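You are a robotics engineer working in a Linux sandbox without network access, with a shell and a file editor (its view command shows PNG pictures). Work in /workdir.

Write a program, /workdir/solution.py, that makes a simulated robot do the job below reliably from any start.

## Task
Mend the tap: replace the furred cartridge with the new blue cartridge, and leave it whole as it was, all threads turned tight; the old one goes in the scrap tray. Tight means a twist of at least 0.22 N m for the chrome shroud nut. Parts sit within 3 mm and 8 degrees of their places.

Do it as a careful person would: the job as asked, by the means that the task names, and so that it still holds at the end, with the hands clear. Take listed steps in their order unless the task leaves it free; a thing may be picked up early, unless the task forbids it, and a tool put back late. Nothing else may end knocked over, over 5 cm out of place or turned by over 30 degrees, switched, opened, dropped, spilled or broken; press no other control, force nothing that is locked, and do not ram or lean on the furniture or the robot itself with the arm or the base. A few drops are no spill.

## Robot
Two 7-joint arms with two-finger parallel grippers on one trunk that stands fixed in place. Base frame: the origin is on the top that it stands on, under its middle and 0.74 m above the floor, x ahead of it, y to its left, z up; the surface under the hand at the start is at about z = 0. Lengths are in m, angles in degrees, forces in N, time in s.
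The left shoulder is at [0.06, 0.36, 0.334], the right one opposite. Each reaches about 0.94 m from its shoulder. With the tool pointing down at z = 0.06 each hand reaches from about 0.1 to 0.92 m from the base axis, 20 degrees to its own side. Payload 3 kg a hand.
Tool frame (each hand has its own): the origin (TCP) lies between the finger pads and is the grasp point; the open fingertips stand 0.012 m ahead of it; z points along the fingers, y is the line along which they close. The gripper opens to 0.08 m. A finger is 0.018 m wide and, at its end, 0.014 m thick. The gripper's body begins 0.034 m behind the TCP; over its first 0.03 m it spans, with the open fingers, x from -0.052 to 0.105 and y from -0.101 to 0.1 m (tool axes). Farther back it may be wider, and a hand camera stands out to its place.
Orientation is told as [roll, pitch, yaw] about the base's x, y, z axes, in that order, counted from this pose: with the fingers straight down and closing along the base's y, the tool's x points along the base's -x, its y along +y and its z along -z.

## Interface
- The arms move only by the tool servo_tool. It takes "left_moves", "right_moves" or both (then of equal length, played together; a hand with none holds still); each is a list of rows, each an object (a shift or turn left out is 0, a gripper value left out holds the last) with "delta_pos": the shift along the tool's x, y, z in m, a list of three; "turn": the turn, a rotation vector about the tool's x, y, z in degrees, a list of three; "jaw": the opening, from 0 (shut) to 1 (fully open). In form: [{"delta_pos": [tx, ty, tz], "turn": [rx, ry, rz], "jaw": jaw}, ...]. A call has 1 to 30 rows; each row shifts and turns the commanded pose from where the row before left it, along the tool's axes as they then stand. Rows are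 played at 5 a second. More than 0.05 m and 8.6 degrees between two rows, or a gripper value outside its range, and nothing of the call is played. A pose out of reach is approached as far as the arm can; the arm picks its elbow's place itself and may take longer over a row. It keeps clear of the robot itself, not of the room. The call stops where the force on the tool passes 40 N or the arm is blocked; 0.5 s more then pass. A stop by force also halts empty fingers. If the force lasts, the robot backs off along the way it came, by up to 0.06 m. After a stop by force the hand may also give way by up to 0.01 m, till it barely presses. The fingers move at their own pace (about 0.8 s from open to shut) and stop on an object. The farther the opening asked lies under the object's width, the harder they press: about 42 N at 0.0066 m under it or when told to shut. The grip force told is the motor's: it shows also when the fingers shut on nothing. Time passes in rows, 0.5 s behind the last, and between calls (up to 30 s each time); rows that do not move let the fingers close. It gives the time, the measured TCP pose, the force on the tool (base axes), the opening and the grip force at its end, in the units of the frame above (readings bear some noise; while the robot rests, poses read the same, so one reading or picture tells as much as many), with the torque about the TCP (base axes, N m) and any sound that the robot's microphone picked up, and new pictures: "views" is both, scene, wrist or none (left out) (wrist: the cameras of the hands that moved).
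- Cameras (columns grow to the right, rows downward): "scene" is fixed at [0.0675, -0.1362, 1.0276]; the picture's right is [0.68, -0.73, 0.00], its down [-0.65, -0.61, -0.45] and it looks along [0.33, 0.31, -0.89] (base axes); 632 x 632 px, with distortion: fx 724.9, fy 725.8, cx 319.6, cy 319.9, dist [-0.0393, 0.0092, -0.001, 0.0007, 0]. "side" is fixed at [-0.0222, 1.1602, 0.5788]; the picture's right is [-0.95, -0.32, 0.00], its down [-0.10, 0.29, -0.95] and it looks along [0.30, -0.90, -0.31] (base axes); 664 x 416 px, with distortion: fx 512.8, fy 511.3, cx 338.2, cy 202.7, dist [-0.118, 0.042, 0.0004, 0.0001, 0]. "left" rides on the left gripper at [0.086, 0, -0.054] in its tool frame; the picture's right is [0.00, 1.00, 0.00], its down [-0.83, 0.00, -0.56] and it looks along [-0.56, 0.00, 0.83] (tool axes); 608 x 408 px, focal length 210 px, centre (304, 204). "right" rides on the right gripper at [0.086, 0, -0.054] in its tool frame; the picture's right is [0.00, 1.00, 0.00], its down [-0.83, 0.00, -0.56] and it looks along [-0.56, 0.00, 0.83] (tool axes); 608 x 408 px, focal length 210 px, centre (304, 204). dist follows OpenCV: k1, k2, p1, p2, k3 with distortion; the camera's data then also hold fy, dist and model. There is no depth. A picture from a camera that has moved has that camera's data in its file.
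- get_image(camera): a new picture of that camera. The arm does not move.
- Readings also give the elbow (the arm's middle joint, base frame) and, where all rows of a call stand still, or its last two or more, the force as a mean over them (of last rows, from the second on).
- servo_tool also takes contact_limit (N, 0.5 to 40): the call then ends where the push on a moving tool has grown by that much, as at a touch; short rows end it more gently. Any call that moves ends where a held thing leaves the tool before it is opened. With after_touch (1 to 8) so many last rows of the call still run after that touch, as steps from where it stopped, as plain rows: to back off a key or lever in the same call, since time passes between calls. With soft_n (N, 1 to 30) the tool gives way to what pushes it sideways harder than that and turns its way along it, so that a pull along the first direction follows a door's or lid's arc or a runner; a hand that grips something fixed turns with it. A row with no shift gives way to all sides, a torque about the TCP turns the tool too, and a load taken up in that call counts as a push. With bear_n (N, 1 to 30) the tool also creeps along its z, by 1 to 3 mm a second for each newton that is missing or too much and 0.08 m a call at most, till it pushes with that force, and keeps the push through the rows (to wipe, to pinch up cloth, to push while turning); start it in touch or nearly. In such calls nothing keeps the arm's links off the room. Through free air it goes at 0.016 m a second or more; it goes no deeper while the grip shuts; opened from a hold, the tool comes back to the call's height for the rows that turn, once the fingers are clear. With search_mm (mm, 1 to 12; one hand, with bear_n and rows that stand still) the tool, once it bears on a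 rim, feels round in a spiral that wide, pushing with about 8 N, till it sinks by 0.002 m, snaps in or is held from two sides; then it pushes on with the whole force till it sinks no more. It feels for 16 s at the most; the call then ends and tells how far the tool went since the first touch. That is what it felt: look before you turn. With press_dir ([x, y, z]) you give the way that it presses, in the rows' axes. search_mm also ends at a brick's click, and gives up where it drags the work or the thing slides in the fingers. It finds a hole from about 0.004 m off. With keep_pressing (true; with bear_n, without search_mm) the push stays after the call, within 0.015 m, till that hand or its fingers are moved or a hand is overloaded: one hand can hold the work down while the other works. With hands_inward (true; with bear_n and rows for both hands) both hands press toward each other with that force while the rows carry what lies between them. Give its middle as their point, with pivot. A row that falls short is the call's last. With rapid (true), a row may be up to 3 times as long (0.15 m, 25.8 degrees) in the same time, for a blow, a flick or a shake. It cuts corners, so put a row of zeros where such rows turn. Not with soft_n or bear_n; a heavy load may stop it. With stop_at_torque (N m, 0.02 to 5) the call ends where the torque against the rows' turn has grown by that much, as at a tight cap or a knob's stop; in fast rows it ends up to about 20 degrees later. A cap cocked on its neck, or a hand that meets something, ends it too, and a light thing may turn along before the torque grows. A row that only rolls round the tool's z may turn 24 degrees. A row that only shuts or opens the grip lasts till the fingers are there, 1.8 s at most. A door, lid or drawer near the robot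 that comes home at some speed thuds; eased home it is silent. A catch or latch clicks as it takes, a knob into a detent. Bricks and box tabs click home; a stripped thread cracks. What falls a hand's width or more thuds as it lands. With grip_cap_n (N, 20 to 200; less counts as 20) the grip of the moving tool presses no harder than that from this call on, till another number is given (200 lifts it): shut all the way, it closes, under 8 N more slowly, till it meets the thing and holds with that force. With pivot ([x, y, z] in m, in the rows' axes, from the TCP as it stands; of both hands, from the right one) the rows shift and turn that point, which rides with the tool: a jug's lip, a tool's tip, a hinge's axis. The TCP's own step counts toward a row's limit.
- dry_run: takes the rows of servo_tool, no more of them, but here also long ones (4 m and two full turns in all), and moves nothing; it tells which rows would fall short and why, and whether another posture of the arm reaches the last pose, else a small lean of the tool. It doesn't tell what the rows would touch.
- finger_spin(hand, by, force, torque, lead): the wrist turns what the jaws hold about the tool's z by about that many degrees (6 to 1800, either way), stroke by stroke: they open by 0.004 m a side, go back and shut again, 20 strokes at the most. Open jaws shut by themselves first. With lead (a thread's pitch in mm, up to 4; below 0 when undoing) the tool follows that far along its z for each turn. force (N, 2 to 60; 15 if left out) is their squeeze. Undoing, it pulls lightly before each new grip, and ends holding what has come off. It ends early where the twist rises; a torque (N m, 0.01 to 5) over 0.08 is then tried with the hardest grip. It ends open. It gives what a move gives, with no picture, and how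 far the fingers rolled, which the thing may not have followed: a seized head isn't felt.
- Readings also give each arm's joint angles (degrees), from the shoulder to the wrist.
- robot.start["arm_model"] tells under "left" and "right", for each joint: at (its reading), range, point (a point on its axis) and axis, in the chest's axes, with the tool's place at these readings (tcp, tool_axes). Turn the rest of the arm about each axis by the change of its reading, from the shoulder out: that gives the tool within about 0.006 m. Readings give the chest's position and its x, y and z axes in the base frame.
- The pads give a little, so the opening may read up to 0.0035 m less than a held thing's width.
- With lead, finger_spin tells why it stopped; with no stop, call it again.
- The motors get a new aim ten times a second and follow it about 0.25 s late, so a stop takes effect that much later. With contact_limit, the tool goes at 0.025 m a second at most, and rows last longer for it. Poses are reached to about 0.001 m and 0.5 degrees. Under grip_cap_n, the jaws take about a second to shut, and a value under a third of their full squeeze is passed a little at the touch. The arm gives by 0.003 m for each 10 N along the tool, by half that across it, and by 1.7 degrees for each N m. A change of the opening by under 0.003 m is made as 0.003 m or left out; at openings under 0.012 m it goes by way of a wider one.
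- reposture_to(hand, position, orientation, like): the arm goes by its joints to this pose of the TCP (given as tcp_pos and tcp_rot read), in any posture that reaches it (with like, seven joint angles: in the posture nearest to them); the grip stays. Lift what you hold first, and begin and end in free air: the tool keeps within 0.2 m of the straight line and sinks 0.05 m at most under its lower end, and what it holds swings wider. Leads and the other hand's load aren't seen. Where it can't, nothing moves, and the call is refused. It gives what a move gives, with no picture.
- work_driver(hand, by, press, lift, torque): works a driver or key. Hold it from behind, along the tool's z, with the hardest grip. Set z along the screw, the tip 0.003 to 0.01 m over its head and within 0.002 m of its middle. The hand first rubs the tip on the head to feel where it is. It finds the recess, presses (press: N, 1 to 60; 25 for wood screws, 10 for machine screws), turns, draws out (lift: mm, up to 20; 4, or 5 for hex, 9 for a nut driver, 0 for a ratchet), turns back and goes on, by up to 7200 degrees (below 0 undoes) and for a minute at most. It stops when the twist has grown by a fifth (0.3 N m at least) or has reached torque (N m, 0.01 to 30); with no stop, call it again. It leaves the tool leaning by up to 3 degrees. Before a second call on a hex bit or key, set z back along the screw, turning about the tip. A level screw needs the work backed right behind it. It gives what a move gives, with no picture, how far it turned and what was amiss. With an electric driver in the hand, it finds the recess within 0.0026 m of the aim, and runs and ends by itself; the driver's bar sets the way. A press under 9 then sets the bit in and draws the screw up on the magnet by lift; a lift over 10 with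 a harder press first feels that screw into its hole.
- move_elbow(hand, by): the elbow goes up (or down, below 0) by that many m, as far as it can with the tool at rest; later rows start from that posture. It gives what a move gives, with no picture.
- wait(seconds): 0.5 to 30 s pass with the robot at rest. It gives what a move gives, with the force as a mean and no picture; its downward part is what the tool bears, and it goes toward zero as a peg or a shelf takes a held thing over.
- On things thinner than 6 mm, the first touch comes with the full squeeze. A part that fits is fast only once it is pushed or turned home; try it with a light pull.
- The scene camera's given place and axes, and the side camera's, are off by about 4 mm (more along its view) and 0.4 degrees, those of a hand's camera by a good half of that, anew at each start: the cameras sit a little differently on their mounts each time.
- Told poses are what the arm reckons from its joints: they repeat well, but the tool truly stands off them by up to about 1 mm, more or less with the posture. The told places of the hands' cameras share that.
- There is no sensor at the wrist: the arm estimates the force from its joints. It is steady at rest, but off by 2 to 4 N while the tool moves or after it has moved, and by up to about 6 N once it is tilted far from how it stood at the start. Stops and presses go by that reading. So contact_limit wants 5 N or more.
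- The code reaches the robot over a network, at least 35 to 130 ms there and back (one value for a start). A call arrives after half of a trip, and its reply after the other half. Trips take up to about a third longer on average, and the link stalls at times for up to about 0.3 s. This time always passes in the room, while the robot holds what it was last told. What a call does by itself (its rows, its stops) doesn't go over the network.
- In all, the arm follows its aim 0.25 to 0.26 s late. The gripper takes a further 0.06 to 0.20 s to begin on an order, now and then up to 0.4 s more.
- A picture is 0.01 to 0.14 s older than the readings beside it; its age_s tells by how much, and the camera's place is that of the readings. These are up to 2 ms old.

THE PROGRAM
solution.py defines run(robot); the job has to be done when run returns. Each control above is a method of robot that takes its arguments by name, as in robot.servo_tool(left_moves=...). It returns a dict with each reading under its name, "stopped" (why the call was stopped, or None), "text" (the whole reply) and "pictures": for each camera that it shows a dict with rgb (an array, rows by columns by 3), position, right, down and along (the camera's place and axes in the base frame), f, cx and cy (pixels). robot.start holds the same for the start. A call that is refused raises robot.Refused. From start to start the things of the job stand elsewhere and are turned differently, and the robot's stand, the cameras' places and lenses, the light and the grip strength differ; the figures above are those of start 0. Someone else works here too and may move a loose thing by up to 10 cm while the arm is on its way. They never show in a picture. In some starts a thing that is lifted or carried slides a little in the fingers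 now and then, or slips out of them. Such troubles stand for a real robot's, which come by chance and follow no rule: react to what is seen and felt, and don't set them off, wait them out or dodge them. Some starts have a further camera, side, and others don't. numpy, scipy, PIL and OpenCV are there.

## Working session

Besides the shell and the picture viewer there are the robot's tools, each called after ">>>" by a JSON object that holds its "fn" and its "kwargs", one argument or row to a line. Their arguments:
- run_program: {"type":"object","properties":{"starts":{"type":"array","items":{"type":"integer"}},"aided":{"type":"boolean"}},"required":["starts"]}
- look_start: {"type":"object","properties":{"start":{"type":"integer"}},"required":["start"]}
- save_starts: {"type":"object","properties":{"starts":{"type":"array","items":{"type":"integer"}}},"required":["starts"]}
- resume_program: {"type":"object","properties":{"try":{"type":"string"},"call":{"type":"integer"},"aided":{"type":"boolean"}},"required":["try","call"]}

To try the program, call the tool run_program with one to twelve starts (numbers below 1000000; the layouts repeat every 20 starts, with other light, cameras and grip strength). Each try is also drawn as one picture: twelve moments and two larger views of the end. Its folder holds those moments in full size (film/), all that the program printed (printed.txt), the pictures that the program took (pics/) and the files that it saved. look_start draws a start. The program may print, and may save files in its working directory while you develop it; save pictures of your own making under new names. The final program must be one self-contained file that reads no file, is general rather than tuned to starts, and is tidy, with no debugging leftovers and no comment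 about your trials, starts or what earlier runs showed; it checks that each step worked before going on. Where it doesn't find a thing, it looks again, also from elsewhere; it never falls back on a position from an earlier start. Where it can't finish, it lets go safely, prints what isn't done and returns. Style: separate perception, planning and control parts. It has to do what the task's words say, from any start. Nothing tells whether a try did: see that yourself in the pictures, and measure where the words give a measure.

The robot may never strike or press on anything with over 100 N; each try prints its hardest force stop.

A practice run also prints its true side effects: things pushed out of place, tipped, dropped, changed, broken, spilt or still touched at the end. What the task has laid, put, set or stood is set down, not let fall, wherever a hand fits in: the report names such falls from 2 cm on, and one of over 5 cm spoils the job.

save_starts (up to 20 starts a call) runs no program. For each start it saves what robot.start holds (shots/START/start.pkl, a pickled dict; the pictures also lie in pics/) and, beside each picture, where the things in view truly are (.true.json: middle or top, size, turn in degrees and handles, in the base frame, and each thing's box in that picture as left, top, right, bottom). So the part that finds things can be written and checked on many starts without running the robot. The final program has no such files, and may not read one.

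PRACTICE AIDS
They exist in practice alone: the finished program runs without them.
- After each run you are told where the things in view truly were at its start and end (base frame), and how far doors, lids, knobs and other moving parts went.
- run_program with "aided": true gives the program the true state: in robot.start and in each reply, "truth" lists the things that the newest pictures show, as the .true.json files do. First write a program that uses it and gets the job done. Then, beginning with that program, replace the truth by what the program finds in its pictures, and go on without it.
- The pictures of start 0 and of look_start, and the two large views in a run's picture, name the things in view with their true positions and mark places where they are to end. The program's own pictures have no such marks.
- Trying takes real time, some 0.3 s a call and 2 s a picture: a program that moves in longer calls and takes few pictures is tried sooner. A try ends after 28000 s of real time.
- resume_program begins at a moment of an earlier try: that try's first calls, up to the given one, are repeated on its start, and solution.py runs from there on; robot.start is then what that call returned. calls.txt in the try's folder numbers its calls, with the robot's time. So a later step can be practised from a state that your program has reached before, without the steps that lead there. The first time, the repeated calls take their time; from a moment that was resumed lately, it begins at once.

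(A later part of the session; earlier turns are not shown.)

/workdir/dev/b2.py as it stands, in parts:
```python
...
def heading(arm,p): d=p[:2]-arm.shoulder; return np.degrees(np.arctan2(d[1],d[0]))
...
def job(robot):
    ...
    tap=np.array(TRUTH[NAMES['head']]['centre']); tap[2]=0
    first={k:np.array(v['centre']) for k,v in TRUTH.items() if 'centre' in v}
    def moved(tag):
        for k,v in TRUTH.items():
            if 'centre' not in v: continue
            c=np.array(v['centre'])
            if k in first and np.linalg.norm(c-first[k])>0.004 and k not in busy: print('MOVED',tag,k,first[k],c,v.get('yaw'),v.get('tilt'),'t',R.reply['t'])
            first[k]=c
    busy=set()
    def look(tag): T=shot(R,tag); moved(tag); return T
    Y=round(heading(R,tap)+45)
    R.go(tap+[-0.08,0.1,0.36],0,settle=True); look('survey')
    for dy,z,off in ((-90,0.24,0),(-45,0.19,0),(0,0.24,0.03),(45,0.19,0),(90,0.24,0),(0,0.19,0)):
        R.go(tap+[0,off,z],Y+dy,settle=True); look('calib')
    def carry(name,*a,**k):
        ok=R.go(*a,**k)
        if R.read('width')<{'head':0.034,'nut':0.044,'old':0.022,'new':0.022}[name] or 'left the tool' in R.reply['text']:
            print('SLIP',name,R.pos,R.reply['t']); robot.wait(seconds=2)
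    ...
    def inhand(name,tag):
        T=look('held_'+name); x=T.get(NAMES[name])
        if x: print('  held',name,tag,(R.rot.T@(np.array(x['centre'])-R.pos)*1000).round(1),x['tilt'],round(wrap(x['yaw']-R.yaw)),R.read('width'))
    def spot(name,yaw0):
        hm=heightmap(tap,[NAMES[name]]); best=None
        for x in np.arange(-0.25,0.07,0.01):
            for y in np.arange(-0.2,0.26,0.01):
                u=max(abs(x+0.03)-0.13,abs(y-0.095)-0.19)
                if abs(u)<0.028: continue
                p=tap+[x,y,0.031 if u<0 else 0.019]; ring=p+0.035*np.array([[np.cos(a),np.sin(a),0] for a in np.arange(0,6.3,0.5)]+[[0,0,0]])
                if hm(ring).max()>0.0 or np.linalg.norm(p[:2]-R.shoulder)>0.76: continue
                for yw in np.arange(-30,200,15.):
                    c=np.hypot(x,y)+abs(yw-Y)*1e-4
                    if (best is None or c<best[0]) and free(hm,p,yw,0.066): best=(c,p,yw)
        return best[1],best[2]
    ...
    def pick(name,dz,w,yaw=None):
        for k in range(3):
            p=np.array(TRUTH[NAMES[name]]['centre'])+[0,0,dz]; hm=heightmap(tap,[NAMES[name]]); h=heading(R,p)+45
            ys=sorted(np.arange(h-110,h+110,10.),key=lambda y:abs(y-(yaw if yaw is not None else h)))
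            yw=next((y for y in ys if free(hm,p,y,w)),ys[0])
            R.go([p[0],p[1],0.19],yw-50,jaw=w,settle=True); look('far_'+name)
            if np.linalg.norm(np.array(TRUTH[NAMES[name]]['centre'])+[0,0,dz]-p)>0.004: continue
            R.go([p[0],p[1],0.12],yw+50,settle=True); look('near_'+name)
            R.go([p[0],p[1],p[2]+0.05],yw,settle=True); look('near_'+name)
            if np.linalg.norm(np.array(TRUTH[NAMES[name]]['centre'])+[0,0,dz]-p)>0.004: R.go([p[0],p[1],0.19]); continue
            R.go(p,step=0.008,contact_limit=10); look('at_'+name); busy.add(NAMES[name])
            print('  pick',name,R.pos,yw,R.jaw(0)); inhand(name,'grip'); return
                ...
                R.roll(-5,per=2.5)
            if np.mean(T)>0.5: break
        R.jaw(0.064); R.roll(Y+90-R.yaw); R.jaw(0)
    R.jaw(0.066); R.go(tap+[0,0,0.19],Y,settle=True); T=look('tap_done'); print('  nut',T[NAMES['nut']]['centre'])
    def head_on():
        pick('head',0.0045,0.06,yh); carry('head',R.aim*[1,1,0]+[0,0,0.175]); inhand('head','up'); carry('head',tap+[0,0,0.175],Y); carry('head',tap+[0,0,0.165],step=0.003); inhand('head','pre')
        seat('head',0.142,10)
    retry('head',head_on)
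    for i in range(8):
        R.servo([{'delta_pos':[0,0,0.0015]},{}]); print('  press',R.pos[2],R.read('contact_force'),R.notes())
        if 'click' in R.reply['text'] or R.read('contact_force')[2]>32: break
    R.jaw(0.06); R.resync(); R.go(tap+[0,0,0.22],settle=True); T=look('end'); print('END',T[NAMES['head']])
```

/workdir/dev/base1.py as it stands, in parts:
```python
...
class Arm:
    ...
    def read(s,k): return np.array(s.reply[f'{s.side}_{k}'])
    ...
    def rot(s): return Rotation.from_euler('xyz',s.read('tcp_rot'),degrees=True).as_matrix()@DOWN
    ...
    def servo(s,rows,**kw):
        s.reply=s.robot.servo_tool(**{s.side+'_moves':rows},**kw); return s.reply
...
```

>>> {"fn": "run_program", "kwargs": {
  "starts": [1,2,3],
  "aided": true
}}

```text
start 1: the program ran to its end; ended at 292 s after 197 calls; force stops 0; side effects: none; picture: runs/016_start1/film.png
truly, at the start (base frame, m): blue cartridge middle [0.305, 0.202, 0.042], turned -149.0 degrees; chrome shroud nut middle [0.385, -0.03, 0.104], turned -90.0 degrees; white tap head middle [0.385, -0.03, 0.137], turned -90.0 degrees; scrap top [0.415, 0.175, 0.016], turned -90.0 degrees; pillar tap leaflet middle [0.614, 0.073, 0.133], turned -91.0 degrees; scrap tray middle [0.415, 0.175, 0.023], turned -90.0 degrees; yellow t-shirt middle [0.437, -0.295, 0.022], its own corners (two of the hem, then the upper outer ends) [[0.387, -0.318, 0.003], [0.441, -0.289, 0.002], [0.469, -0.357, 0.001], [0.393, -0.18, 0.002]], the middle of its top edge [0.482, -0.26, 0.002], 22% lying open; pillar tap body middle [0.357, -0.03, 0.057], turned -90.0 degrees
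truly, at the end (base frame, m): blue cartridge middle [0.386, -0.03, 0.108], turned -170.0 degrees; chrome shroud nut middle [0.251, -0.16, 0.015], turned -87.0 degrees; white tap head middle [0.305, 0.1, 0.027], turned -90.0 degrees; furred cartridge middle [0.415, 0.175, 0.046], turned -124.0 degrees; scrap top [0.415, 0.175, 0.016], turned -90.0 degrees; pillar tap body middle [0.357, -0.03, 0.057], turned -90.0 degrees; tap parts board middle [0.355, 0.065, 0.006], turned -90.0 degrees; scrap tray middle [0.415, 0.175, 0.023], turned -90.0 degrees; pillar tap leaflet middle [0.614, 0.073, 0.133], turned -91.0 degrees
truly, parts that move: radiator bleed knob turns from 0 (shut) to 180 (open) degrees: -0 at the start, -0 to -0 on the way, -0 at the end
its end (1 is at the sh']
   t 224.2 right [ 0.2517 -0.1592  0.1506] ["right hand out of reach, approached as far as the arm can: row 8 (row 8: the arm would meet the robot's body; "]
   t 225.2 right [ 0.2517 -0.1592  0.1507] ["right hand out of reach, approached as far as the arm can: row 1 (row 1: the arm would meet the robot's body; "]
   t 226.2 right [ 0.2517 -0.1592  0.1507] ["right hand out of reach, approached as far as the arm can: row 1 (row 1: the arm would meet the robot's body; "]
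  pick nut [ 0.2517 -0.1592  0.1507] 1.3185958428285574 0.0
  held nut grip [  0.6  -0.4 135.6] 0 -97 0.0
SLIP nut [ 0.2521 -0.1587  0.1751] 228.9
   lies {'centre': [0.251, -0.16, 0.015], 'yaw': -87.0, 'tilt': 0}
  RETRY nut
   t 246.1 right [ 0.2523 -0.1565  0.193 ] ['right hand out of reach, approached as far as the arm can: row 9 (row 9: joint 4, 7 at its end (1 is at the sh']
   t 248.8 right [ 0.2514 -0.1581  0.1474] ["right hand out of reach, approached as far as the arm can: row 9 (row 9: the arm would meet the robot's body; "]
   t 249.8 right [ 0.2514 -0.1582  0.1475] ["right hand out of reach, approached as far as the arm can: row 1 (row 1: the arm would meet the robot's body; "]
   t 250.9 right [ 0.2514 -0.1582  0.1475] ["right hand out of reach, approached as far as the arm can: row 1 (row 1: the arm would meet the robot's body; "]
  pick nut [ 0.2514 -0.1582  0.1475] 1.3185958428285574 0.0
  held nut grip [  0.4  -1.5 132.4] 0 -100 0.0
SLIP nut [ 0.2513 -0.1585  0.1759] 253.6
   lies {'centre': [0.251, -0.16, 0.015], 'yaw': -87.0, 'tilt': 0}
  RETRY nut
   t 270.4 right [ 0.2534 -0.1567  0.1924] ['right hand out of reach, approached as far as the arm can: row 9 (row 9: joint 4, 7 at its end (1 is at the sh']
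   t 272.9 right [ 0.252  -0.1585  0.153 ] ["right hand out of reach, approached as far as the arm can: row 8 (row 8: the arm would meet the robot's body; "]
   t 273.9 right [ 0.252  -0.1586  0.153 ] ["right hand out of reach, approached as far as the arm can: row 1 (row 1: the arm would meet the robot's body; "]
   t 274.9 right [ 0.252  -0.1586  0.153 ] ["right hand out of reach, approached as far as the arm can: row 1 (row 1: the arm would meet the robot's body; "]
  pick nut [ 0.252  -0.1586  0.153 ] 1.3185958428285574 0.0
  held nut grip [  0.9  -1.5 138. ] 0 -93 0.0
SLIP nut [ 0.252  -0.159   0.1751] 277.6
   lies {'centre': [0.251, -0.16, 0.015], 'yaw': -87.0, 'tilt': 0}
  RETRY nut
LOST nut
err fast [0.65 0.4  0.58] slow [0.33 0.45 0.58]

start 2: the program ran to its end; ended at 313 s after 190 calls; force stops 1, the hardest at 40 N; side effects: none; picture: runs/016_start2/film.png
truly, at the start (base frame, m): blue cartridge middle [0.236, 0.041, 0.042], turned 125.0 degrees; chrome shroud nut middle [0.385, -0.03, 0.104], turned -90.0 degrees; white tap head middle [0.385, -0.03, 0.137], turned -90.0 degrees; scrap top [0.358, 0.155, 0.016], turned 70.0 degrees; pillar tap leaflet middle [0.614, 0.086, 0.133], turned -91.0 degrees; yellow t-shirt middle [0.437, -0.295, 0.022], its own corners (two of the hem, then the upper outer ends) [[0.386, -0.318, 0.003], [0.441, -0.289, 0.002], [0.469, -0.357, 0.001], [0.393, -0.18, 0.002]], the middle of its top edge [0.482, -0.26, 0.002], 22% lying open; pillar tap body middle [0.357, -0.03, 0.057], turned -90.0 degrees
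truly, at the end (base frame, m): blue cartridge middle [0.385, -0.031, 0.108], turned 104.0 degrees; chrome shroud nut middle [0.385, -0.03, 0.104], turned 66.0 degrees; white tap head middle [0.385, -0.03, 0.137], turned -86.0 degrees; furred cartridge middle [0.359, 0.155, 0.046], turned -120.0 degrees; scrap top [0.358, 0.155, 0.016], turned 70.0 degrees; pillar tap body middle [0.357, -0.03, 0.057], turned -90.0 degrees; tap parts board middle [0.355, 0.065, 0.006], turned -90.0 degrees; scrap tray middle [0.358, 0.155, 0.023], turned 70.0 degrees; pillar tap leaflet middle [0.614, 0.086, 0.133], turned -91.0 degrees; yellow t-shirt middle [0.437, -0.295, 0.022], its own corners (two of the hem, then the upper outer ends) [[0.386, -0.318, 0.003], [0.441, -0.289, 0.002], [0.469, -0.357, 0.001], [0.393, -0.18, 0.002]], the middle of its top edge [0.482, -0.26, 0.002], 22% lying open
-0.1 -0.1  7.1] 0 14 0.0264
  touch new [4.000e-01 1.000e-01 1.367e+02]
  search [ -0.9  -0.4 115.9] ['the right tool went since the first touch: [-0.001, -0.0007, 0.0001]', 'stopped in row 10 (right hand): it sank and bears again, or is held from two sides; the commanded pose is now ']
   t 181.6 right [ 0.2551 -0.1588  0.0244] ['stopped in row 7 (right hand): the force on the tool passed its limit at 40 N (the readings are from after the']
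  pick nut [ 0.2551 -0.1588  0.0244] 0.8680514497455363 0.0495
  held nut grip [ 0.1 -1.2  9.4] 0 -91 0.0495
  held nut up [-0.6 -1.4 10.6] 0 -91 0.0495
  held nut pre [-0.5  0.2 10.4] 0 -91 0.0495
  touch nut [  0.2   0.2 119. ]
  search [  0.2   0.2 119. ] ['the right tool went since the first touch: [0.0, 0.0, 0.0]', 'stopped in row 10 (right hand): it sank and bears again, or is held from two sides; the commanded pose is now ']
  screw 0 [ 0.3849 -0.0296  0.1182] -90 [ 0.  -1.   3.9] 0.12 []
  screw 1 [ 0.3852 -0.0298  0.1165] -90 [-0.7 -1.1  2.1] 0.0 []
  screw 2 [ 0.3852 -0.0297  0.1152] -90 [0.8 0.6 3.3] 0.06 []
  screw 3 [ 0.3855 -0.0298  0.1134] -90 [-1.2  0.4  4. ] 0.08 []
  screw 4 [ 0.3854 -0.0297  0.1123] -90 [-2.   0.3  4.7] 0.04 []
  screw 5 [ 0.3855 -0.0295  0.1109] -90 [ 0.5 -1.4  4.5] 0.01 []
  screw 6 [ 0.3844 -0.0296  0.1103] 78 [-3.2 -1.3  2.3] -0.13 ['stopped in row 3 (right hand): the torque grew by the amount asked; the commanded pose is now the measured one']
    Tz [-0.17 -0.07 -0.29  0.21] 169.2
    Tz [1.01 0.78 0.64 0.76] 165.4
  nut [0.385, -0.03, 0.104]
  pick head [0.4449 0.1106 0.0309] -4.395460937609954 0.0418
  held head grip [-0.6 -0.5  3.8] 0 -176 0.0418
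  held head up [-0.5 -0.6  5. ] 0 -176 0.0418
  held head pre [-0.2 -0.1  5. ] 0 -176 0.0418
  touch head [  0.   -0.3 154.2]
  search [-1.000e-01 -8.000e-01  1.422e+02] ['the right tool went since the first touch: [-0.0002, -0.0005, 0.0002]', 'stopped in row 10 (right hand): it sank and bears again, or is held from two sides; the commanded pose is now ']
  press 0.1421 [0.1 1.4 2.6] []
  press 0.142 [-0.9  2.2  7.8] []
  press 0.142 [-3.4 -1.8 12.9] []
  press 0.1419 [-3.3 -0.1 15.1] []
  press 0.1413 [-4.   0.1 18.7] ['heard: snap']
  press 0.1413 [-6.3 -3.6 25.2] []
  press 0.1412 [-7.6 -5.  28.5] []
  press 0.1411 [-9.9 -8.1 36.8] []
END {'name': 'white tap head', 'centre': [0.385, -0.03, 0.137], 'size': [0.042, 0.042, 0.029], 'yaw': -86.0, 'tilt': 0, 'foot_top_z': [0.122, 0.151]}
err fast [0.57 0.47 1.6 ] slow [0.45 0.33 0.39]

start 3: the program ran to its end; ended at 147 s after 83 calls; force stops 0; side effects: none; picture: runs/016_start3/film.png
truly, at the start (base frame, m): blue cartridge middle [0.234, 0.164, 0.042], turned 159.0 degrees; chrome shroud nut middle [0.385, -0.03, 0.104], turned -90.0 degrees; white tap head middle [0.385, -0.03, 0.137], turned -90.0 degrees; scrap top [0.415, 0.175, 0.016], turned -90.0 degrees; pillar tap leaflet middle [0.608, 0.023, 0.133], turned -88.0 degrees; scrap tray middle [0.415, 0.175, 0.023], turned -90.0 degrees; east sash window middle [1.015, -0.05, 0.552], slid to 0.0 (shut 0.0, open 0.45); yellow t-shirt middle [0.437, -0.295, 0.022], its own corners (two of the hem, then the upper outer ends) [[0.386, -0.318, 0.003], [0.441, -0.289, 0.002], [0.469, -0.357, 0.001], [0.393, -0.18, 0.002]], the middle of its top edge [0.482, -0.26, 0.002], 22% lying open; pillar tap body middle [0.357, -0.03,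 0.057], turned -90.0 degrees
truly, at the end (base frame, m): blue cartridge middle [0.234, 0.164, 0.042], turned 159.0 degrees; chrome shroud nut middle [0.263, -0.154, 0.015], turned -89.0 degrees; white tap head middle [0.315, 0.11, 0.027], turned -30.0 degrees; furred cartridge middle [0.369, -0.033, 0.117], turned -77.0 degrees; scrap top [0.415, 0.175, 0.016], turned -90.0 degrees
truly, parts that move: east sash window slides from 0 (shut) to 450 (open) mm: 0 at the start, 0 to 0 on the way, 0 at the end
head width 0.042 43.7
  held head grip [-0.   0.3  2. ] 0 -180 0.042
   t 37.0 right [ 0.3854 -0.0308  0.1748] ['heard: pop']
  held head off [0.2 0.4 1.8] 0 -180 0.042
  held head park [-0.6  0.4  1.7] 0 -180 0.042
  parked head [0.3148 0.11   0.0287] 150.0
  undo 6 0.0497 [ 0.385  -0.0298  0.1148] [0.1 1.  0.7] []
  held nut loose [0.  0.2 5.8] 0 -89 0.0497
  held nut off [-0.1  0.5  5.8] 0 -89 0.05
   t 115.3 right [ 0.2551 -0.1605  0.1462] ["right hand out of reach, approached as far as the arm can: row 1 (row 1: the arm would meet the robot's body; "]
  held nut park [ 1.1 -0.5  5.2] 0 -89 0.05
  parked nut [ 0.2552 -0.1604  0.1461] 0.0
old width 0.0062
  held old grip [-0.2  0.5 39.2] 1 -180 0.0062
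SLIP old [ 0.385  -0.0304  0.1826] 138.3
   lies {'centre': [0.369, -0.033, 0.117], 'yaw': -77.0, 'tilt': 69}
LOST old
err fast [ 0.83  0.46 25.04] slow [ 0.29  0.4  45.62]
```

```bash
cd /workdir; cat runs/016_start1/printed.txt | head -40 | cut -c1-200; echo; cat runs/016_start2/printed.txt | head -30| cut -c1-200; tail -30 runs/016_start3/calls.txt; ls runs/016_start3
```

```text
head width 0.0422 44.2
  held head grip [-0.1 -0.1  0.9] 0 -180 0.0422
   t 37.7 right [ 0.3854 -0.0306  0.1751] ['heard: pop']
  held head off [-0.6  0.4  1.1] 0 -180 0.0422
  held head park [0.3 0.2 0.9] 0 -180 0.0422
  parked head [0.3047 0.1004 0.0279] 90.0
  undo 6 0.0496 [ 0.3848 -0.0298  0.1143] [-4.6 -0.8 -2.6] []
  held nut loose [1.2 0.2 5.3] 0 -86 0.0496
  held nut off [ 0.9 -0.2  5.3] 0 -87 0.05
   t 119.2 right [ 0.2559 -0.1603  0.1445] ["right hand out of reach, approached as far as the arm can: row 1 (row 1: the arm would meet the robot's body; "]
  held nut park [ 0.9 -0.7  5.5] 0 -87 0.05
   t 120.6 right [ 0.2557 -0.1604  0.14  ] ["right hand out of reach, approached as far as the arm can: row 3 (row 3: the arm would meet the robot's body; "]
  parked nut [ 0.2557 -0.1604  0.14  ] 0.0
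   t 122.7 right [ 0.2557 -0.1605  0.14  ] ["right hand out of reach, approached as far as the arm can: row 1 (row 1: the arm would meet the robot's body; "]
old width 0.0265
  held old grip [ 0.5 -0.3  7.6] 0 -180 0.0265
  held old off [ 0.5 -0.5  7.8] 0 -180 0.0265
  held old tray [0.3 0.1 7.5] 0 180 0.0265
  held old tray [0.8 0.1 7.1] 0 180 0.0265
  pick new [0.3054 0.2029 0.0498] 111.44553965572995 0.0265
  held new grip [ 0.9 -0.2  8. ] 1 101 0.0265
  held new up [-0.3  0.1  7.8] 1 101 0.0265
  held new pre [0.2 0.4 7.8] 1 100 0.0265
  touch new [  0.7   0.5 115.9]
   t 173.2 right [ 0.2538 -0.1584  0.1908] ['right hand out of reach, approached as far as the arm can: row 18 (row 18: joint 4, 7 at its end (1 is at the ']
   t 175.6 right [ 0.2525 -0.1595  0.1546] ["right hand out of reach, approached as far as the arm can: row 8 (row 8: the arm would meet the robot's body; "]
   t 176.7 right [ 0.2525 -0.1595  0.1546] ["right hand out of reach, approached as far as the arm can: row 1 (row 1: the arm would meet the robot's body; "]
   t 177.7 right [ 0.2525 -0.1595  0.1547] ["right hand out of reach, approached as far as the arm can: row 1 (row 1: the arm would meet the robot's body; "]
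  pick nut [ 0.2525 -0.1595  0.1547] 1.3185958428285574 0.0
  held nut grip [  1.8  -0.4 139.6] 0 -90 0.0
SLIP nut [ 0.2526 -0.1595  0.1748] 180.3
   lies {'centre': [0.251, -0.16, 0.015], 'yaw': -87.0, 'tilt': 0}
  RETRY nut
   t 197.4 right [ 0.253  -0.1571  0.1919] ['right hand out of reach, approached as far as the arm can: row 9 (row 9: joint 4, 7 at its end (1 is at the sh']
   t 199.8 right [ 0.2513 -0.1581  0.1527] ["right hand out of reach, approached as far as the arm can: row 8 (row 8: the arm would meet the robot's body; "]
   t 200.8 right [ 0.2513 -0.1583  0.1527] ["right hand out of reach, approached as far as the arm can: row 1 (row 1: the arm would meet the robot's body; "]
   t 202.0 right [ 0.2513 -0.1583  0.1527] ["right hand out of reach, approached as far as the arm can: row 1 (row 1: the arm would meet the robot's body; "]
  pick nut [ 0.2513 -0.1583  0.1527] 1.3185958428285574 0.0
  held nut grip [  0.3  -2.5 137.6] 0 -94 0.0
SLIP nut [ 0.2514 -0.1586  0.175 ] 204.7

head width 0.042 48.3
  held head grip [-0.2  0.1  1.4] 0 -180 0.042
   t 36.0 right [ 0.3849 -0.0304  0.1749] ['heard: pop']
  held head off [-0.4 -0.1  1.9] 0 -180 0.042
  held head park [-1.  -0.6  1. ] 1 -180 0.042
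  parked head [0.4457 0.1106 0.0282] 0.0
  undo 6 0.0496 [ 0.3846 -0.0295  0.1155] [-1.7  0.4  0.1] []
  held nut loose [0.4 0.5 5.5] 1 -89 0.0496
  held nut off [0.1 0.6 5.6] 1 -89 0.05
  held nut park [ 0.3 -1.3  4.6] 0 -90 0.05
  parked nut [ 0.255  -0.1592  0.024 ] 0.0
old width 0.0265
  held old grip [ 0.3 -0.3  6.8] 0 -180 0.0265
  held old off [ 0.6 -0.4  6.7] 0 -180 0.0265
  held old tray [-0.3 -0.7  6.5] 1 -180 0.0265
  held old tray [ 0.7 -1.1  7.3] 1 -180 0.0265
  pick new [0.2359 0.0413 0.0495] 111.30319787373817 0.0264
  held new grip [0.2 0.  7.5] 0 14 0.0264
  held new up [ 0.1 -0.3  7.5] 0 14 0.0264
  held new pre [-0.1 -0.1  7.1] 0 14 0.0264
  touch new [4.000e-01 1.000e-01 1.367e+02]
  search [ -0.9  -0.4 115.9] ['the right tool went since the first touch: [-0.001, -0.0007, 0.0001]', 'stopped in row 10 (right hand): it sank and bears again, or is held from two sides; the commanded
   t 181.6 right [ 0.2551 -0.1588  0.0244] ['stopped in row 7 (right hand): the force on the tool passed its limit at 40 N (the readings are from after the']
  pick nut [ 0.2551 -0.1588  0.0244] 0.8680514497455363 0.0495
  held nut grip [ 0.1 -1.2  9.4] 0 -91 0.0495
  held nut up [-0.6 -1.4 10.6] 0 -91 0.0495
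  held nut pre [-0.5  0.2 10.4] 0 -91 0.0495
  touch nut [  0.2   0.2 119. ]
  search [  0.2   0.2 119. ] ['the right tool went since the first touch: [0.0, 0.0, 0.0]', 'stopped in row 10 (right hand): it sank and bears again, or is held from two sides; the commanded pose is n
  screw 0 [ 0.3849 -0.0296  0.1182] -90 [ 0.  -1.   3.9] 0.12 []
54 93.3 s servo_tool
55 95.0 s servo_tool
56 97.4 s servo_tool
57 98.4 s servo_tool
58 100.7 s servo_tool
59 102.2 s servo_tool
60 104.6 s servo_tool
61 104.7 s get_image
62 108.0 s servo_tool
63 108.1 s get_image
64 114.5 s servo_tool
65 115.3 s servo_tool
66 115.4 s get_image
67 122.0 s servo_tool
68 125.7 s servo_tool
69 126.7 s servo_tool
70 127.9 s servo_tool
71 127.9 s get_image
72 129.1 s servo_tool
73 132.3 s servo_tool
74 132.4 s get_image
75 135.1 s servo_tool
76 136.3 s servo_tool
77 136.3 s get_image
78 138.3 s servo_tool
79 140.9 s wait
80 142.5 s servo_tool
81 142.5 s get_image
82 147.3 s servo_tool
83 147.4 s get_image
calls.txt
film
film.png
pics
printed.txt
shots.pkl
solution.py
```

```bash
cd /workdir; python - <<'E'
s=open('dev/b2.py').read()
s=s.replace("if hm(ring).max()>0.0 or np.linalg.norm(p[:2]-R.shoulder)>0.76: continue","if hm(ring).max()>0.0 or not 0.38<np.linalg.norm(p[:2]-R.shoulder)<0.76 or p[0]<0.17: continue")
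s=s.replace("for yw in np.arange(-30,200,15.):","for yw in np.arange(heading(R,p)-75,heading(R,p)+170,15.):")
s=s.replace("        if x: print('  held',name,tag,","""        if x:
            o=R.rot.T@(np.array(x['centre'])-R.pos)*1000
            if tag not in('grip','loose') and name in last and (np.linalg.norm(o-last[name])>2.5 or x['tilt']>2): print('SLIDE',name,tag,last[name].round(1),o.round(1),x['tilt'],R.reply['t'])
            last[name]=o
        if x: print('  held',name,tag,""")
s=s.replace("    busy=set()\n","    busy=set(); last={}\n")
s=s.replace("for yw in np.arange(heading","for yw in np.arange(heading")
s=s.replace("ys=sorted(np.arange(h-110,h+110,10.),key=lambda y:abs(y-(yaw if yaw is not None else h)))","ys=sorted(np.arange(h-120,h+125,15.),key=lambda y:abs(y-(yaw if yaw is not None else h)))")
s=s.replace("yw-50,jaw=w","max(yw-50,h-130),jaw=w").replace("yw+50,settle","min(yw+50,h+140),settle")
s=s.replace("for i in range(8):\n        R.servo([{'delta_pos':[0,0,0.0015]},{}])","for i in range(8):\n        R.servo([{'delta_pos':[0,0,0.0015]},{}])").replace("if 'click' in R.reply['text'] or","if 'snap' in R.reply['text'] or")
hdr='''import builtins
LOG=open('log.txt','w')
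def print(*a):
    t=' '.join(str(x) for x in a); LOG.write(t+'\\n'); LOG.flush()
    if t.startswith(('SLI','MOVED','LOST','LYING','   lies')): builtins.print(t[:160])
'''
open('dev/b2.py','w').write(hdr+s)
E
cat dev/base1.py dev/b2.py > solution.py
```

```text
(no output)
```

>>> {"fn": "run_program", "kwargs": {
  "starts": [4,5,6,7,8,9],
  "aided": true
}}

```text
start 4: the program ran to its end; ended at 311 s after 190 calls; force stops 0; side effects: none; picture: runs/017_start4/film.png
truly, at the start (base frame, m): blue cartridge middle [0.255, 0.096, 0.042], turned 136.0 degrees; chrome shroud nut middle [0.385, -0.03, 0.104], turned -90.0 degrees; white tap head middle [0.385, -0.03, 0.137], turned -90.0 degrees; scrap top [0.343, 0.193, 0.016], turned -168.0 degrees; pillar tap leaflet middle [0.613, 0.124, 0.133], turned -90.0 degrees; scrap tray middle [0.343, 0.193, 0.023], turned -168.0 degrees; east sash window middle [1.015, -0.05, 0.552], slid to 0.0 (shut 0.0, open 0.45); tap parts board middle [0.355, 0.065, 0.006], turned -90.0 degrees
truly, at the end (base frame, m): blue cartridge middle [0.385, -0.03, 0.108], turned 129.0 degrees; chrome shroud nut middle [0.385, -0.03, 0.104], turned 71.0 degrees; white tap head middle [0.385, -0.03, 0.137], turned -90.0 degrees; furred cartridge middle [0.344, 0.193, 0.046], turned -117.0 degrees; scrap top [0.343, 0.193, 0.016], turned -168.0 degrees; pillar tap body middle [0.357, -0.03, 0.057], turned -90.0 degrees; tap parts board middle [0.355, 0.065, 0.006], turned -90.0 degrees; pillar tap leaflet middle [0.613, 0.124, 0.133], turned -90.0 degrees; scrap tray middle [0.343, 0.193, 0.023], turned -168.0 degrees; yellow t-shirt middle [0.437, -0.295, 0.022], its own corners (two of the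 hem, then the upper outer ends) [[0.386, -0.318, 0.003], [0.441, -0.289, 0.002], [0.469, -0.357, 0.001], [0.393, -0.18, 0.002]], the middle of its top edge [0.482, -0.26, 0.002], 22% lying open
truly, parts that move: east sash window slides from 0 (shut) to 450 (open) mm: 0 at the start, 0 to 0 on the way, 0 at the end

start 5: the program ran to its end; ended at 328 s after 212 calls; force stops 0; side effects: none; picture: runs/017_start5/film.png
truly, at the start (base frame, m): blue cartridge middle [0.231, 0.11, 0.042], turned -49.0 degrees; chrome shroud nut middle [0.385, -0.03, 0.104], turned -90.0 degrees; white tap head middle [0.385, -0.03, 0.137], turned -90.0 degrees; scrap top [0.415, 0.175, 0.016], turned -90.0 degrees; pillar tap leaflet middle [0.609, 0.112, 0.133], turned -91.0 degrees; yellow t-shirt middle [0.437, -0.295, 0.022], its own corners (two of the hem, then the upper outer ends) [[0.386, -0.318, 0.003], [0.441, -0.289, 0.002], [0.469, -0.357, 0.001], [0.393, -0.18, 0.002]], the middle of its top edge [0.482, -0.26, 0.002], 22% lying open; scrap tray middle [0.415, 0.175, 0.023], turned -90.0 degrees
truly, at the end (base frame, m): blue cartridge middle [0.384, -0.029, 0.108], turned -78.0 degrees; chrome shroud nut middle [0.384, -0.029, 0.104], turned 72.0 degrees; white tap head middle [0.384, -0.029, 0.137], turned 29.0 degrees; furred cartridge middle [0.414, 0.175, 0.046], turned -120.0 degrees; scrap top [0.415, 0.175, 0.016], turned -90.0 degrees; pillar tap body middle [0.357, -0.029, 0.057], turned -90.0 degrees; tap parts board middle [0.355, 0.065, 0.006], turned -90.0 degrees; scrap tray middle [0.415, 0.175, 0.023], turned -90.0 degrees; pillar tap leaflet middle [0.609, 0.112, 0.133], turned -91.0 degrees; yellow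 t-shirt middle [0.437, -0.295, 0.022], its own corners (two of the hem, then the upper outer ends) [[0.386, -0.318, 0.003], [0.441, -0.289, 0.002], [0.469, -0.357, 0.001], [0.393, -0.18, 0.002]], the middle of its top edge [0.482, -0.26, 0.002], 22% lying open
truly, parts that move: radiator bleed knob turns from 0 (shut) to 180 (open) degrees: -0 at the start, -0 to -0 on the way, -0 at the end
SLIDE new up [ 0.4 -0.1  7.2] [-0.2 -0.2 10.8] 0 161.8

start 6: the program ran to its end; ended at 354 s after 235 calls; force stops 1, the hardest at 40 N; side effects: none; picture: runs/017_start6/film.png
truly, at the start (base frame, m): blue cartridge middle [0.291, 0.144, 0.042], turned -144.0 degrees; chrome shroud nut middle [0.385, -0.03, 0.104], turned -90.0 degrees; white tap head middle [0.385, -0.03, 0.137], turned -90.0 degrees; scrap top [0.4, 0.131, 0.016], turned -98.0 degrees; pillar tap leaflet middle [0.608, 0.105, 0.133], turned -92.0 degrees; scrap tray middle [0.4, 0.131, 0.023], turned -98.0 degrees; east sash window middle [1.015, -0.05, 0.552], slid to 0.0 (shut 0.0, open 0.45); yellow t-shirt middle [0.437, -0.295, 0.022], its own corners (two of the hem, then the upper outer ends) [[0.386, -0.318, 0.003], [0.441, -0.289, 0.002], [0.469, -0.357, 0.001], [0.393, -0.18, 0.002]], the middle of its top edge [0.482, -0.26, 0.002], 22% lying open
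truly, at the end (base frame, m): blue cartridge middle [0.384, -0.031, 0.108], turned -165.0 degrees; chrome shroud nut middle [0.383, -0.031, 0.104], turned 51.0 degrees; white tap head middle [0.383, -0.031, 0.137], turned -90.0 degrees; furred cartridge middle [0.4, 0.131, 0.046], turned -125.0 degrees; scrap top [0.4, 0.131, 0.016], turned -98.0 degrees; pillar tap body middle [0.355, -0.031, 0.057], turned -90.0 degrees; tap parts board middle [0.355, 0.065, 0.006], turned -90.0 degrees; scrap tray middle [0.4, 0.131, 0.023], turned -98.0 degrees; pillar tap leaflet middle [0.608, 0.105, 0.133], turned -92.0 degrees; yellow t-shirt middle [0.437, -0.295, 0.022], its own corners (two of the hem, then the upper outer ends) [[0.386, -0.318, 0.003], [0.441, -0.289, 0.002], [0.469, -0.357, 0.001], [0.393, -0.18, 0.002]], the middle of its top edge [0.482, -0.26, 0.002], 22% lying open
truly, parts that move: east sash window slides from 0 (shut) to 450 (open) mm: 0 at the start, 0 to 0 on the way, 0 at the end; radiator bleed knob turns from 0 (shut) to 180 (open) degrees: -0 at the start, -0 to -0 on the way, -0 at the end

start 7: the program ran to its end; ended at 283 s after 186 calls; force stops 0; side effects: none; picture: runs/017_start7/film.png
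truly, at the start (base frame, m): blue cartridge middle [0.227, 0.162, 0.042], turned 89.0 degrees; chrome shroud nut middle [0.385, -0.03, 0.104], turned -90.0 degrees; white tap head middle [0.385, -0.03, 0.137], turned -90.0 degrees; scrap top [0.415, 0.175, 0.016], turned -90.0 degrees; pillar tap leaflet middle [0.6, 0.11, 0.133], turned -89.0 degrees; pillar tap body middle [0.357, -0.03, 0.057], turned -90.0 degrees; scrap tray middle [0.415, 0.175, 0.023], turned -90.0 degrees; yellow t-shirt middle [0.437, -0.295, 0.022], its own corners (two of the hem, then the upper outer ends) [[0.386, -0.318, 0.003], [0.441, -0.289, 0.002], [0.469, -0.357, 0.001], [0.393, -0.18, 0.002]], the middle of its top edge [0.482, -0.26, 0.002], 22% lying open
truly, at the end (base frame, m): blue cartridge middle [0.385, -0.03, 0.108], turned 61.0 degrees; chrome shroud nut middle [0.385, -0.03, 0.104], turned 73.0 degrees; white tap head middle [0.385, -0.03, 0.137], turned -31.0 degrees; furred cartridge middle [0.415, 0.175, 0.046], turned -123.0 degrees; scrap top [0.415, 0.175, 0.016], turned -90.0 degrees; pillar tap body middle [0.357, -0.03, 0.057], turned -90.0 degrees; tap parts board middle [0.355, 0.065, 0.006], turned -90.0 degrees; pillar tap leaflet middle [0.6, 0.11, 0.133], turned -89.0 degrees; scrap tray middle [0.415, 0.175, 0.023], turned -90.0 degrees; yellow t-shirt middle [0.437, -0.295, 0.022], its own corners (two of the hem, then the upper outer ends) [[0.386, -0.318, 0.003], [0.441, -0.289, 0.002], [0.469, -0.357, 0.001], [0.393, -0.18, 0.002]], the middle of its top edge [0.482, -0.26, 0.002], 22% lying open
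truly, parts that move: radiator bleed knob turns from 0 (shut) to 180 (open) degrees: -0 at the start, -0 to -0 on the way, -0 at the end

start 8: the program ran to its end; ended at 266 s after 183 calls; force stops 0; side effects: none; picture: runs/017_start8/film.png
truly, at the start (base frame, m): blue cartridge middle [0.267, 0.383, 0.042], turned -9.0 degrees; chrome shroud nut middle [0.385, 0.17, 0.104], turned -90.0 degrees; white tap head middle [0.385, 0.17, 0.137], turned -90.0 degrees; scrap top [0.415, 0.375, 0.016], turned -90.0 degrees; scrap tray middle [0.415, 0.375, 0.023], turned -90.0 degrees; pillar tap leaflet middle [0.608, 0.277, 0.133], turned -87.0 degrees; yellow t-shirt middle [0.437, -0.095, 0.022], its own corners (two of the hem, then the upper outer ends) [[0.386, -0.118, 0.003], [0.441, -0.089, 0.002], [0.469, -0.157, 0.001], [0.393, 0.02, 0.002]], the middle of its top edge [0.482, -0.06, 0.002], 22% lying open; tap parts board middle [0.355, 0.265, 0.006], turned -90.0 degrees; pillar tap body middle [0.357, 0.17, 0.057], turned -90.0 degrees
truly, at the end (base frame, m): blue cartridge middle [0.267, 0.383, 0.042], turned -10.0 degrees; chrome shroud nut middle [0.196, 0.14, 0.015], turned -60.0 degrees; white tap head middle [0.257, 0.038, 0.015], turned 156.0 degrees; furred cartridge middle [0.403, 0.35, 0.046], turned -129.0 degrees; scrap top [0.415, 0.375, 0.016], turned -90.0 degrees; pillar tap body middle [0.357, 0.17, 0.057], turned -90.0 degrees; tap parts board middle [0.355, 0.265, 0.006], turned -90.0 degrees; scrap tray middle [0.415, 0.375, 0.023], turned -90.0 degrees; pillar tap leaflet middle [0.608, 0.277, 0.133], turned -87.0 degrees
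SLIP new [0.283  0.3787 0.1684] 147.1
   lies {'centre': [0.267, 0.383, 0.042], 'yaw': -10.0, 'tilt': 0}
SLIP new [0.28   0.347  0.2462] 173.8
   lies {'centre': [0.267, 0.383, 0.042], 'yaw': -10.0, 'tilt': 0}
SLIP new [0.2801 0.3448 0.2461] 198.6
   lies {'centre': [0.267, 0.383, 0.042], 'yaw': -10.0, 'tilt': 0}
SLIP new [0.2801 0.3453 0.2458] 223.1
   lies {'centre': [0.267, 0.383, 0.042], 'yaw': -10.0, 'tilt': 0}
SLIP new [0.2806 0.3449 0.246 ] 247.8
   lies {'centre': [0.267, 0.383, 0.042], 'yaw': -10.0, 'tilt': 0}
LOST new

start 9: the program ran to its end; ended at 301 s after 214 calls; force stops 0; side effects: none; picture: runs/017_start9/film.png
truly, at the start (base frame, m): blue cartridge middle [0.233, 0.045, 0.042], turned 122.0 degrees; chrome shroud nut middle [0.385, -0.03, 0.104], turned -90.0 degrees; white tap head middle [0.385, -0.03, 0.137], turned -90.0 degrees; scrap top [0.391, 0.134, 0.016], turned -142.0 degrees; pillar tap leaflet middle [0.614, 0.095, 0.133], turned -88.0 degrees; yellow t-shirt middle [0.437, -0.295, 0.022], its own corners (two of the hem, then the upper outer ends) [[0.386, -0.318, 0.003], [0.441, -0.289, 0.002], [0.469, -0.357, 0.001], [0.393, -0.18, 0.002]], the middle of its top edge [0.482, -0.26, 0.002], 22% lying open; scrap tray middle [0.391, 0.134, 0.023], turned -142.0 degrees; pillar tap body middle [0.357, -0.03, 0.057], turned -90.0 degrees; tap parts board middle [0.355, 0.065, 0.006], turned -90.0 degrees
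truly, at the end (base frame, m): blue cartridge middle [0.385, -0.029, 0.108], turned 101.0 degrees; chrome shroud nut middle [0.385, -0.03, 0.104], turned 63.0 degrees; white tap head middle [0.385, -0.03, 0.137], turned 15.0 degrees; furred cartridge middle [0.391, 0.134, 0.046], turned -124.0 degrees; scrap top [0.391, 0.134, 0.016], turned -142.0 degrees; pillar tap body middle [0.357, -0.03, 0.057], turned -90.0 degrees; tap parts board middle [0.355, 0.065, 0.006], turned -90.0 degrees; scrap tray middle [0.391, 0.134, 0.023], turned -142.0 degrees; pillar tap leaflet middle [0.614, 0.095, 0.133], turned -88.0 degrees; yellow t-shirt middle [0.437, -0.295, 0.022], its own corners (two of the hem, then the upper outer ends) [[0.386, -0.318, 0.003], [0.441, -0.289, 0.002], [0.469, -0.357, 0.001], [0.393, -0.18, 0.002]], the middle of its top edge [0.482, -0.26, 0.002], 22% lying open; tray goods board middle [0.365, -0.125, -0.179], turned -90.0 degrees
```

```bash
cd /workdir; ls runs | tail -8; grep -n "" runs/017_start6/log.txt | cut -c1-190 | sed -n 20,75p; echo; sed -n 14,32p runs/017_start8/log.txt | cut -c1-220
```

```text
016_start2
016_start3
017_start4
017_start5
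017_start6
017_start7
017_start8
017_start9
20:  held new pre [-0.2 -0.8  6.6] 0 106 0.0263
21:  touch new [  0.    0.4 114.7]
22:   t 175.5 right [0.196  0.0905 0.0246] ['stopped in row 7 (right hand): the force on the tool passed its limit at 40 N (the readings are from after the']
23:  pick nut [0.196  0.0905 0.0246] 58.184016360488755 0.0493
24:  held nut grip [ 0.5 -0.2  9.7] 0 -90 0.0493
25:  held nut up [-0.  -0.1  9.8] 0 -90 0.0496
26:  held nut pre [ 0.3 -0.1 10.2] 0 -90 0.0496
27:  touch nut [-6.000e-01 -1.000e-01  1.184e+02]
28:  search [ -0.9  -0.5 118.3] ['the right tool went since the first touch: [-0.0004, -0.0004, 0.0]']
29:  screw 0 [ 0.3848 -0.0306  0.1178] -87 [4.1 2.5 8.6] -0.17 []
30:  screw 1 [ 0.3866 -0.0309  0.1127] -90 [8.2 3.5 1.3] -0.15 []
31:  screw 2 [ 0.3866 -0.0311  0.1109] -90 [ 9.6  4.4 -0.2] -0.11 []
32:  screw 3 [ 0.3858 -0.0312  0.1098] -90 [ 6.9  2.9 -0.8] -0.09 []
33:  screw 4 [ 0.3855 -0.0317  0.1078] -90 [ 5.8  0.9 -0.3] -0.09 []
34:  screw 5 [ 0.3858 -0.0319  0.1065] -90 [ 8.   1.2 -0.4] -0.22 []
35:  screw 6 [ 0.3832 -0.0313  0.1058] 61 [-0.7 -2.1  3.2] -0.56 ['stopped in row 4 (right hand): the torque grew by the amount asked; the commanded pose is now the measured one']
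36:    Tz [-0.43 -0.16  0.05 -0.33] 151.7
37:    Tz [0.01 0.35 0.4  0.47] 147.3
38:    Tz [0.54 0.11 0.29 0.28] 142.4
39:    Tz [0.32 0.27 0.18 0.18] 136.9
40:  screw 7 [ 0.3841 -0.0315  0.1062] 90 [ 5.1  3.1 -1. ] -0.32 ['stopped in row 2 (right hand): the torque grew by the amount asked; the commanded pose is now the measured one']
41:    Tz [-0.48 -0.61 -0.08 -0.48] -179.5
42:    Tz [0.36 0.25 0.07 0.62] 176.4
43:    Tz [0.85 0.15 0.42 0.32] 171.3
44:    Tz [ 0.15  0.05  0.37 -0.03] 166.3
45:  screw 8 [ 0.3818 -0.0318  0.1063] 90 [-4.1  1.6  2.3] -0.44 ['stopped in row 2 (right hand): the torque grew by the amount asked; the commanded pose is now the measured one']
46:    Tz [-0.09 -0.71 -0.14 -0.51] -179.7
47:    Tz [0.88 0.63 0.36 0.61] 176.6
48:  nut [0.383, -0.031, 0.104]
49:  pick head [0.1957 0.02   0.0197] 190.30797876126348 0.042
50:  held head grip [ 0.2 -0.1  4.8] 0 -179 0.042
51:  held head up [-0.1 -0.1  4.7] 0 -179 0.042
52:  held head pre [-0.1 -0.7  5. ] 0 -180 0.042
53:  touch head [-6.000e-01 -1.000e-01  1.566e+02]
54:  search [ -2.2  -1.3 143. ] ['the right tool went since the first touch: [-0.0016, -0.0011, -0.0134]', 'stopped in row 10 (right hand): it sank and bears again, or is held from two sides
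55:  press 0.1429 [ 1.2 -0.5  2.6] []
56:  press 0.1428 [-0.1 -2.3  8. ] []
57:  press 0.1429 [-1.1 -3.2 11. ] []
58:  press 0.1428 [-0.6 -3.3 15.4] []
59:  press 0.1428 [-1.2 -3.7 18.3] []
60:  press 0.1416 [-5.7 -7.8 21.9] ['heard: snap']
61:END {'name': 'white tap head', 'centre': [0.383, -0.031, 0.137], 'size': [0.042, 0.042, 0.029], 'yaw': -90.0, 'tilt': 0, 'foot_top_z': [0.122, 0.151]}
62:err fast [0.49 0.61 1.24] slow [0.49 0.37 0.48]

  held old off [ 0.3 -0.4  9.2] 1 167 0.0264
  held old tray [-0.1 -0.3  9.3] 1 167 0.0264
  held old tray [-1.  -0.3  8.4] 1 167 0.0264
   t 140.5 right [0.2896 0.3769 0.1904] ['right hand out of reach, approached as far as the arm can: row 4 (row 4: the arm would meet the other arm; sho']
   t 143.2 right [0.283  0.3787 0.1684] ['right hand out of reach, approached as far as the arm can: row 5 (row 5: the arm would meet the other arm; sho']
   t 144.0 right [0.2829 0.3787 0.1685] ['right hand out of reach, approached as far as the arm can: row 1 (row 1: the arm would meet the other arm; sho']
   t 144.8 right [0.283  0.3787 0.1685] ['right hand out of reach, approached as far as the arm can: row 1 (row 1: the arm would meet the other arm; sho']
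  pick new [0.283  0.3787 0.1685] 119.43214874006252 0.0
  held new grip [ -7.2  15.3 126.4] 0 -110 0.0
   t 147.1 right [0.283  0.3787 0.1684] ['right hand out of reach, approached as far as the arm can: row 1 (row 1: the arm would meet the other arm; sho']
SLIP new [0.283  0.3787 0.1684] 147.1
   lies {'centre': [0.267, 0.383, 0.042], 'yaw': -10.0, 'tilt': 0}
  RETRY new
   t 169.0 right [0.2796 0.3469 0.2462] ['right hand out of reach, approached as far as the arm can: row 7 (row 7: the arm would meet the other arm; sho']
   t 169.8 right [0.28   0.347  0.2462] ['right hand out of reach, approached as far as the arm can: row 1 (row 1: the arm would meet the other arm; sho']
   t 170.7 right [0.28   0.347  0.2463] ['right hand out of reach, approached as far as the arm can: row 1 (row 1: the arm would meet the other arm; sho']
   t 171.5 right [0.28   0.347  0.2462] ['right hand out of reach, approached as far as the arm can: row 1 (row 1: the arm would meet the other arm; sho']
  pick new [0.28   0.347  0.2462] 119.43214874006252 0.0
  held new grip [-17.5  33.  204.4] 0 -57 0.0
```

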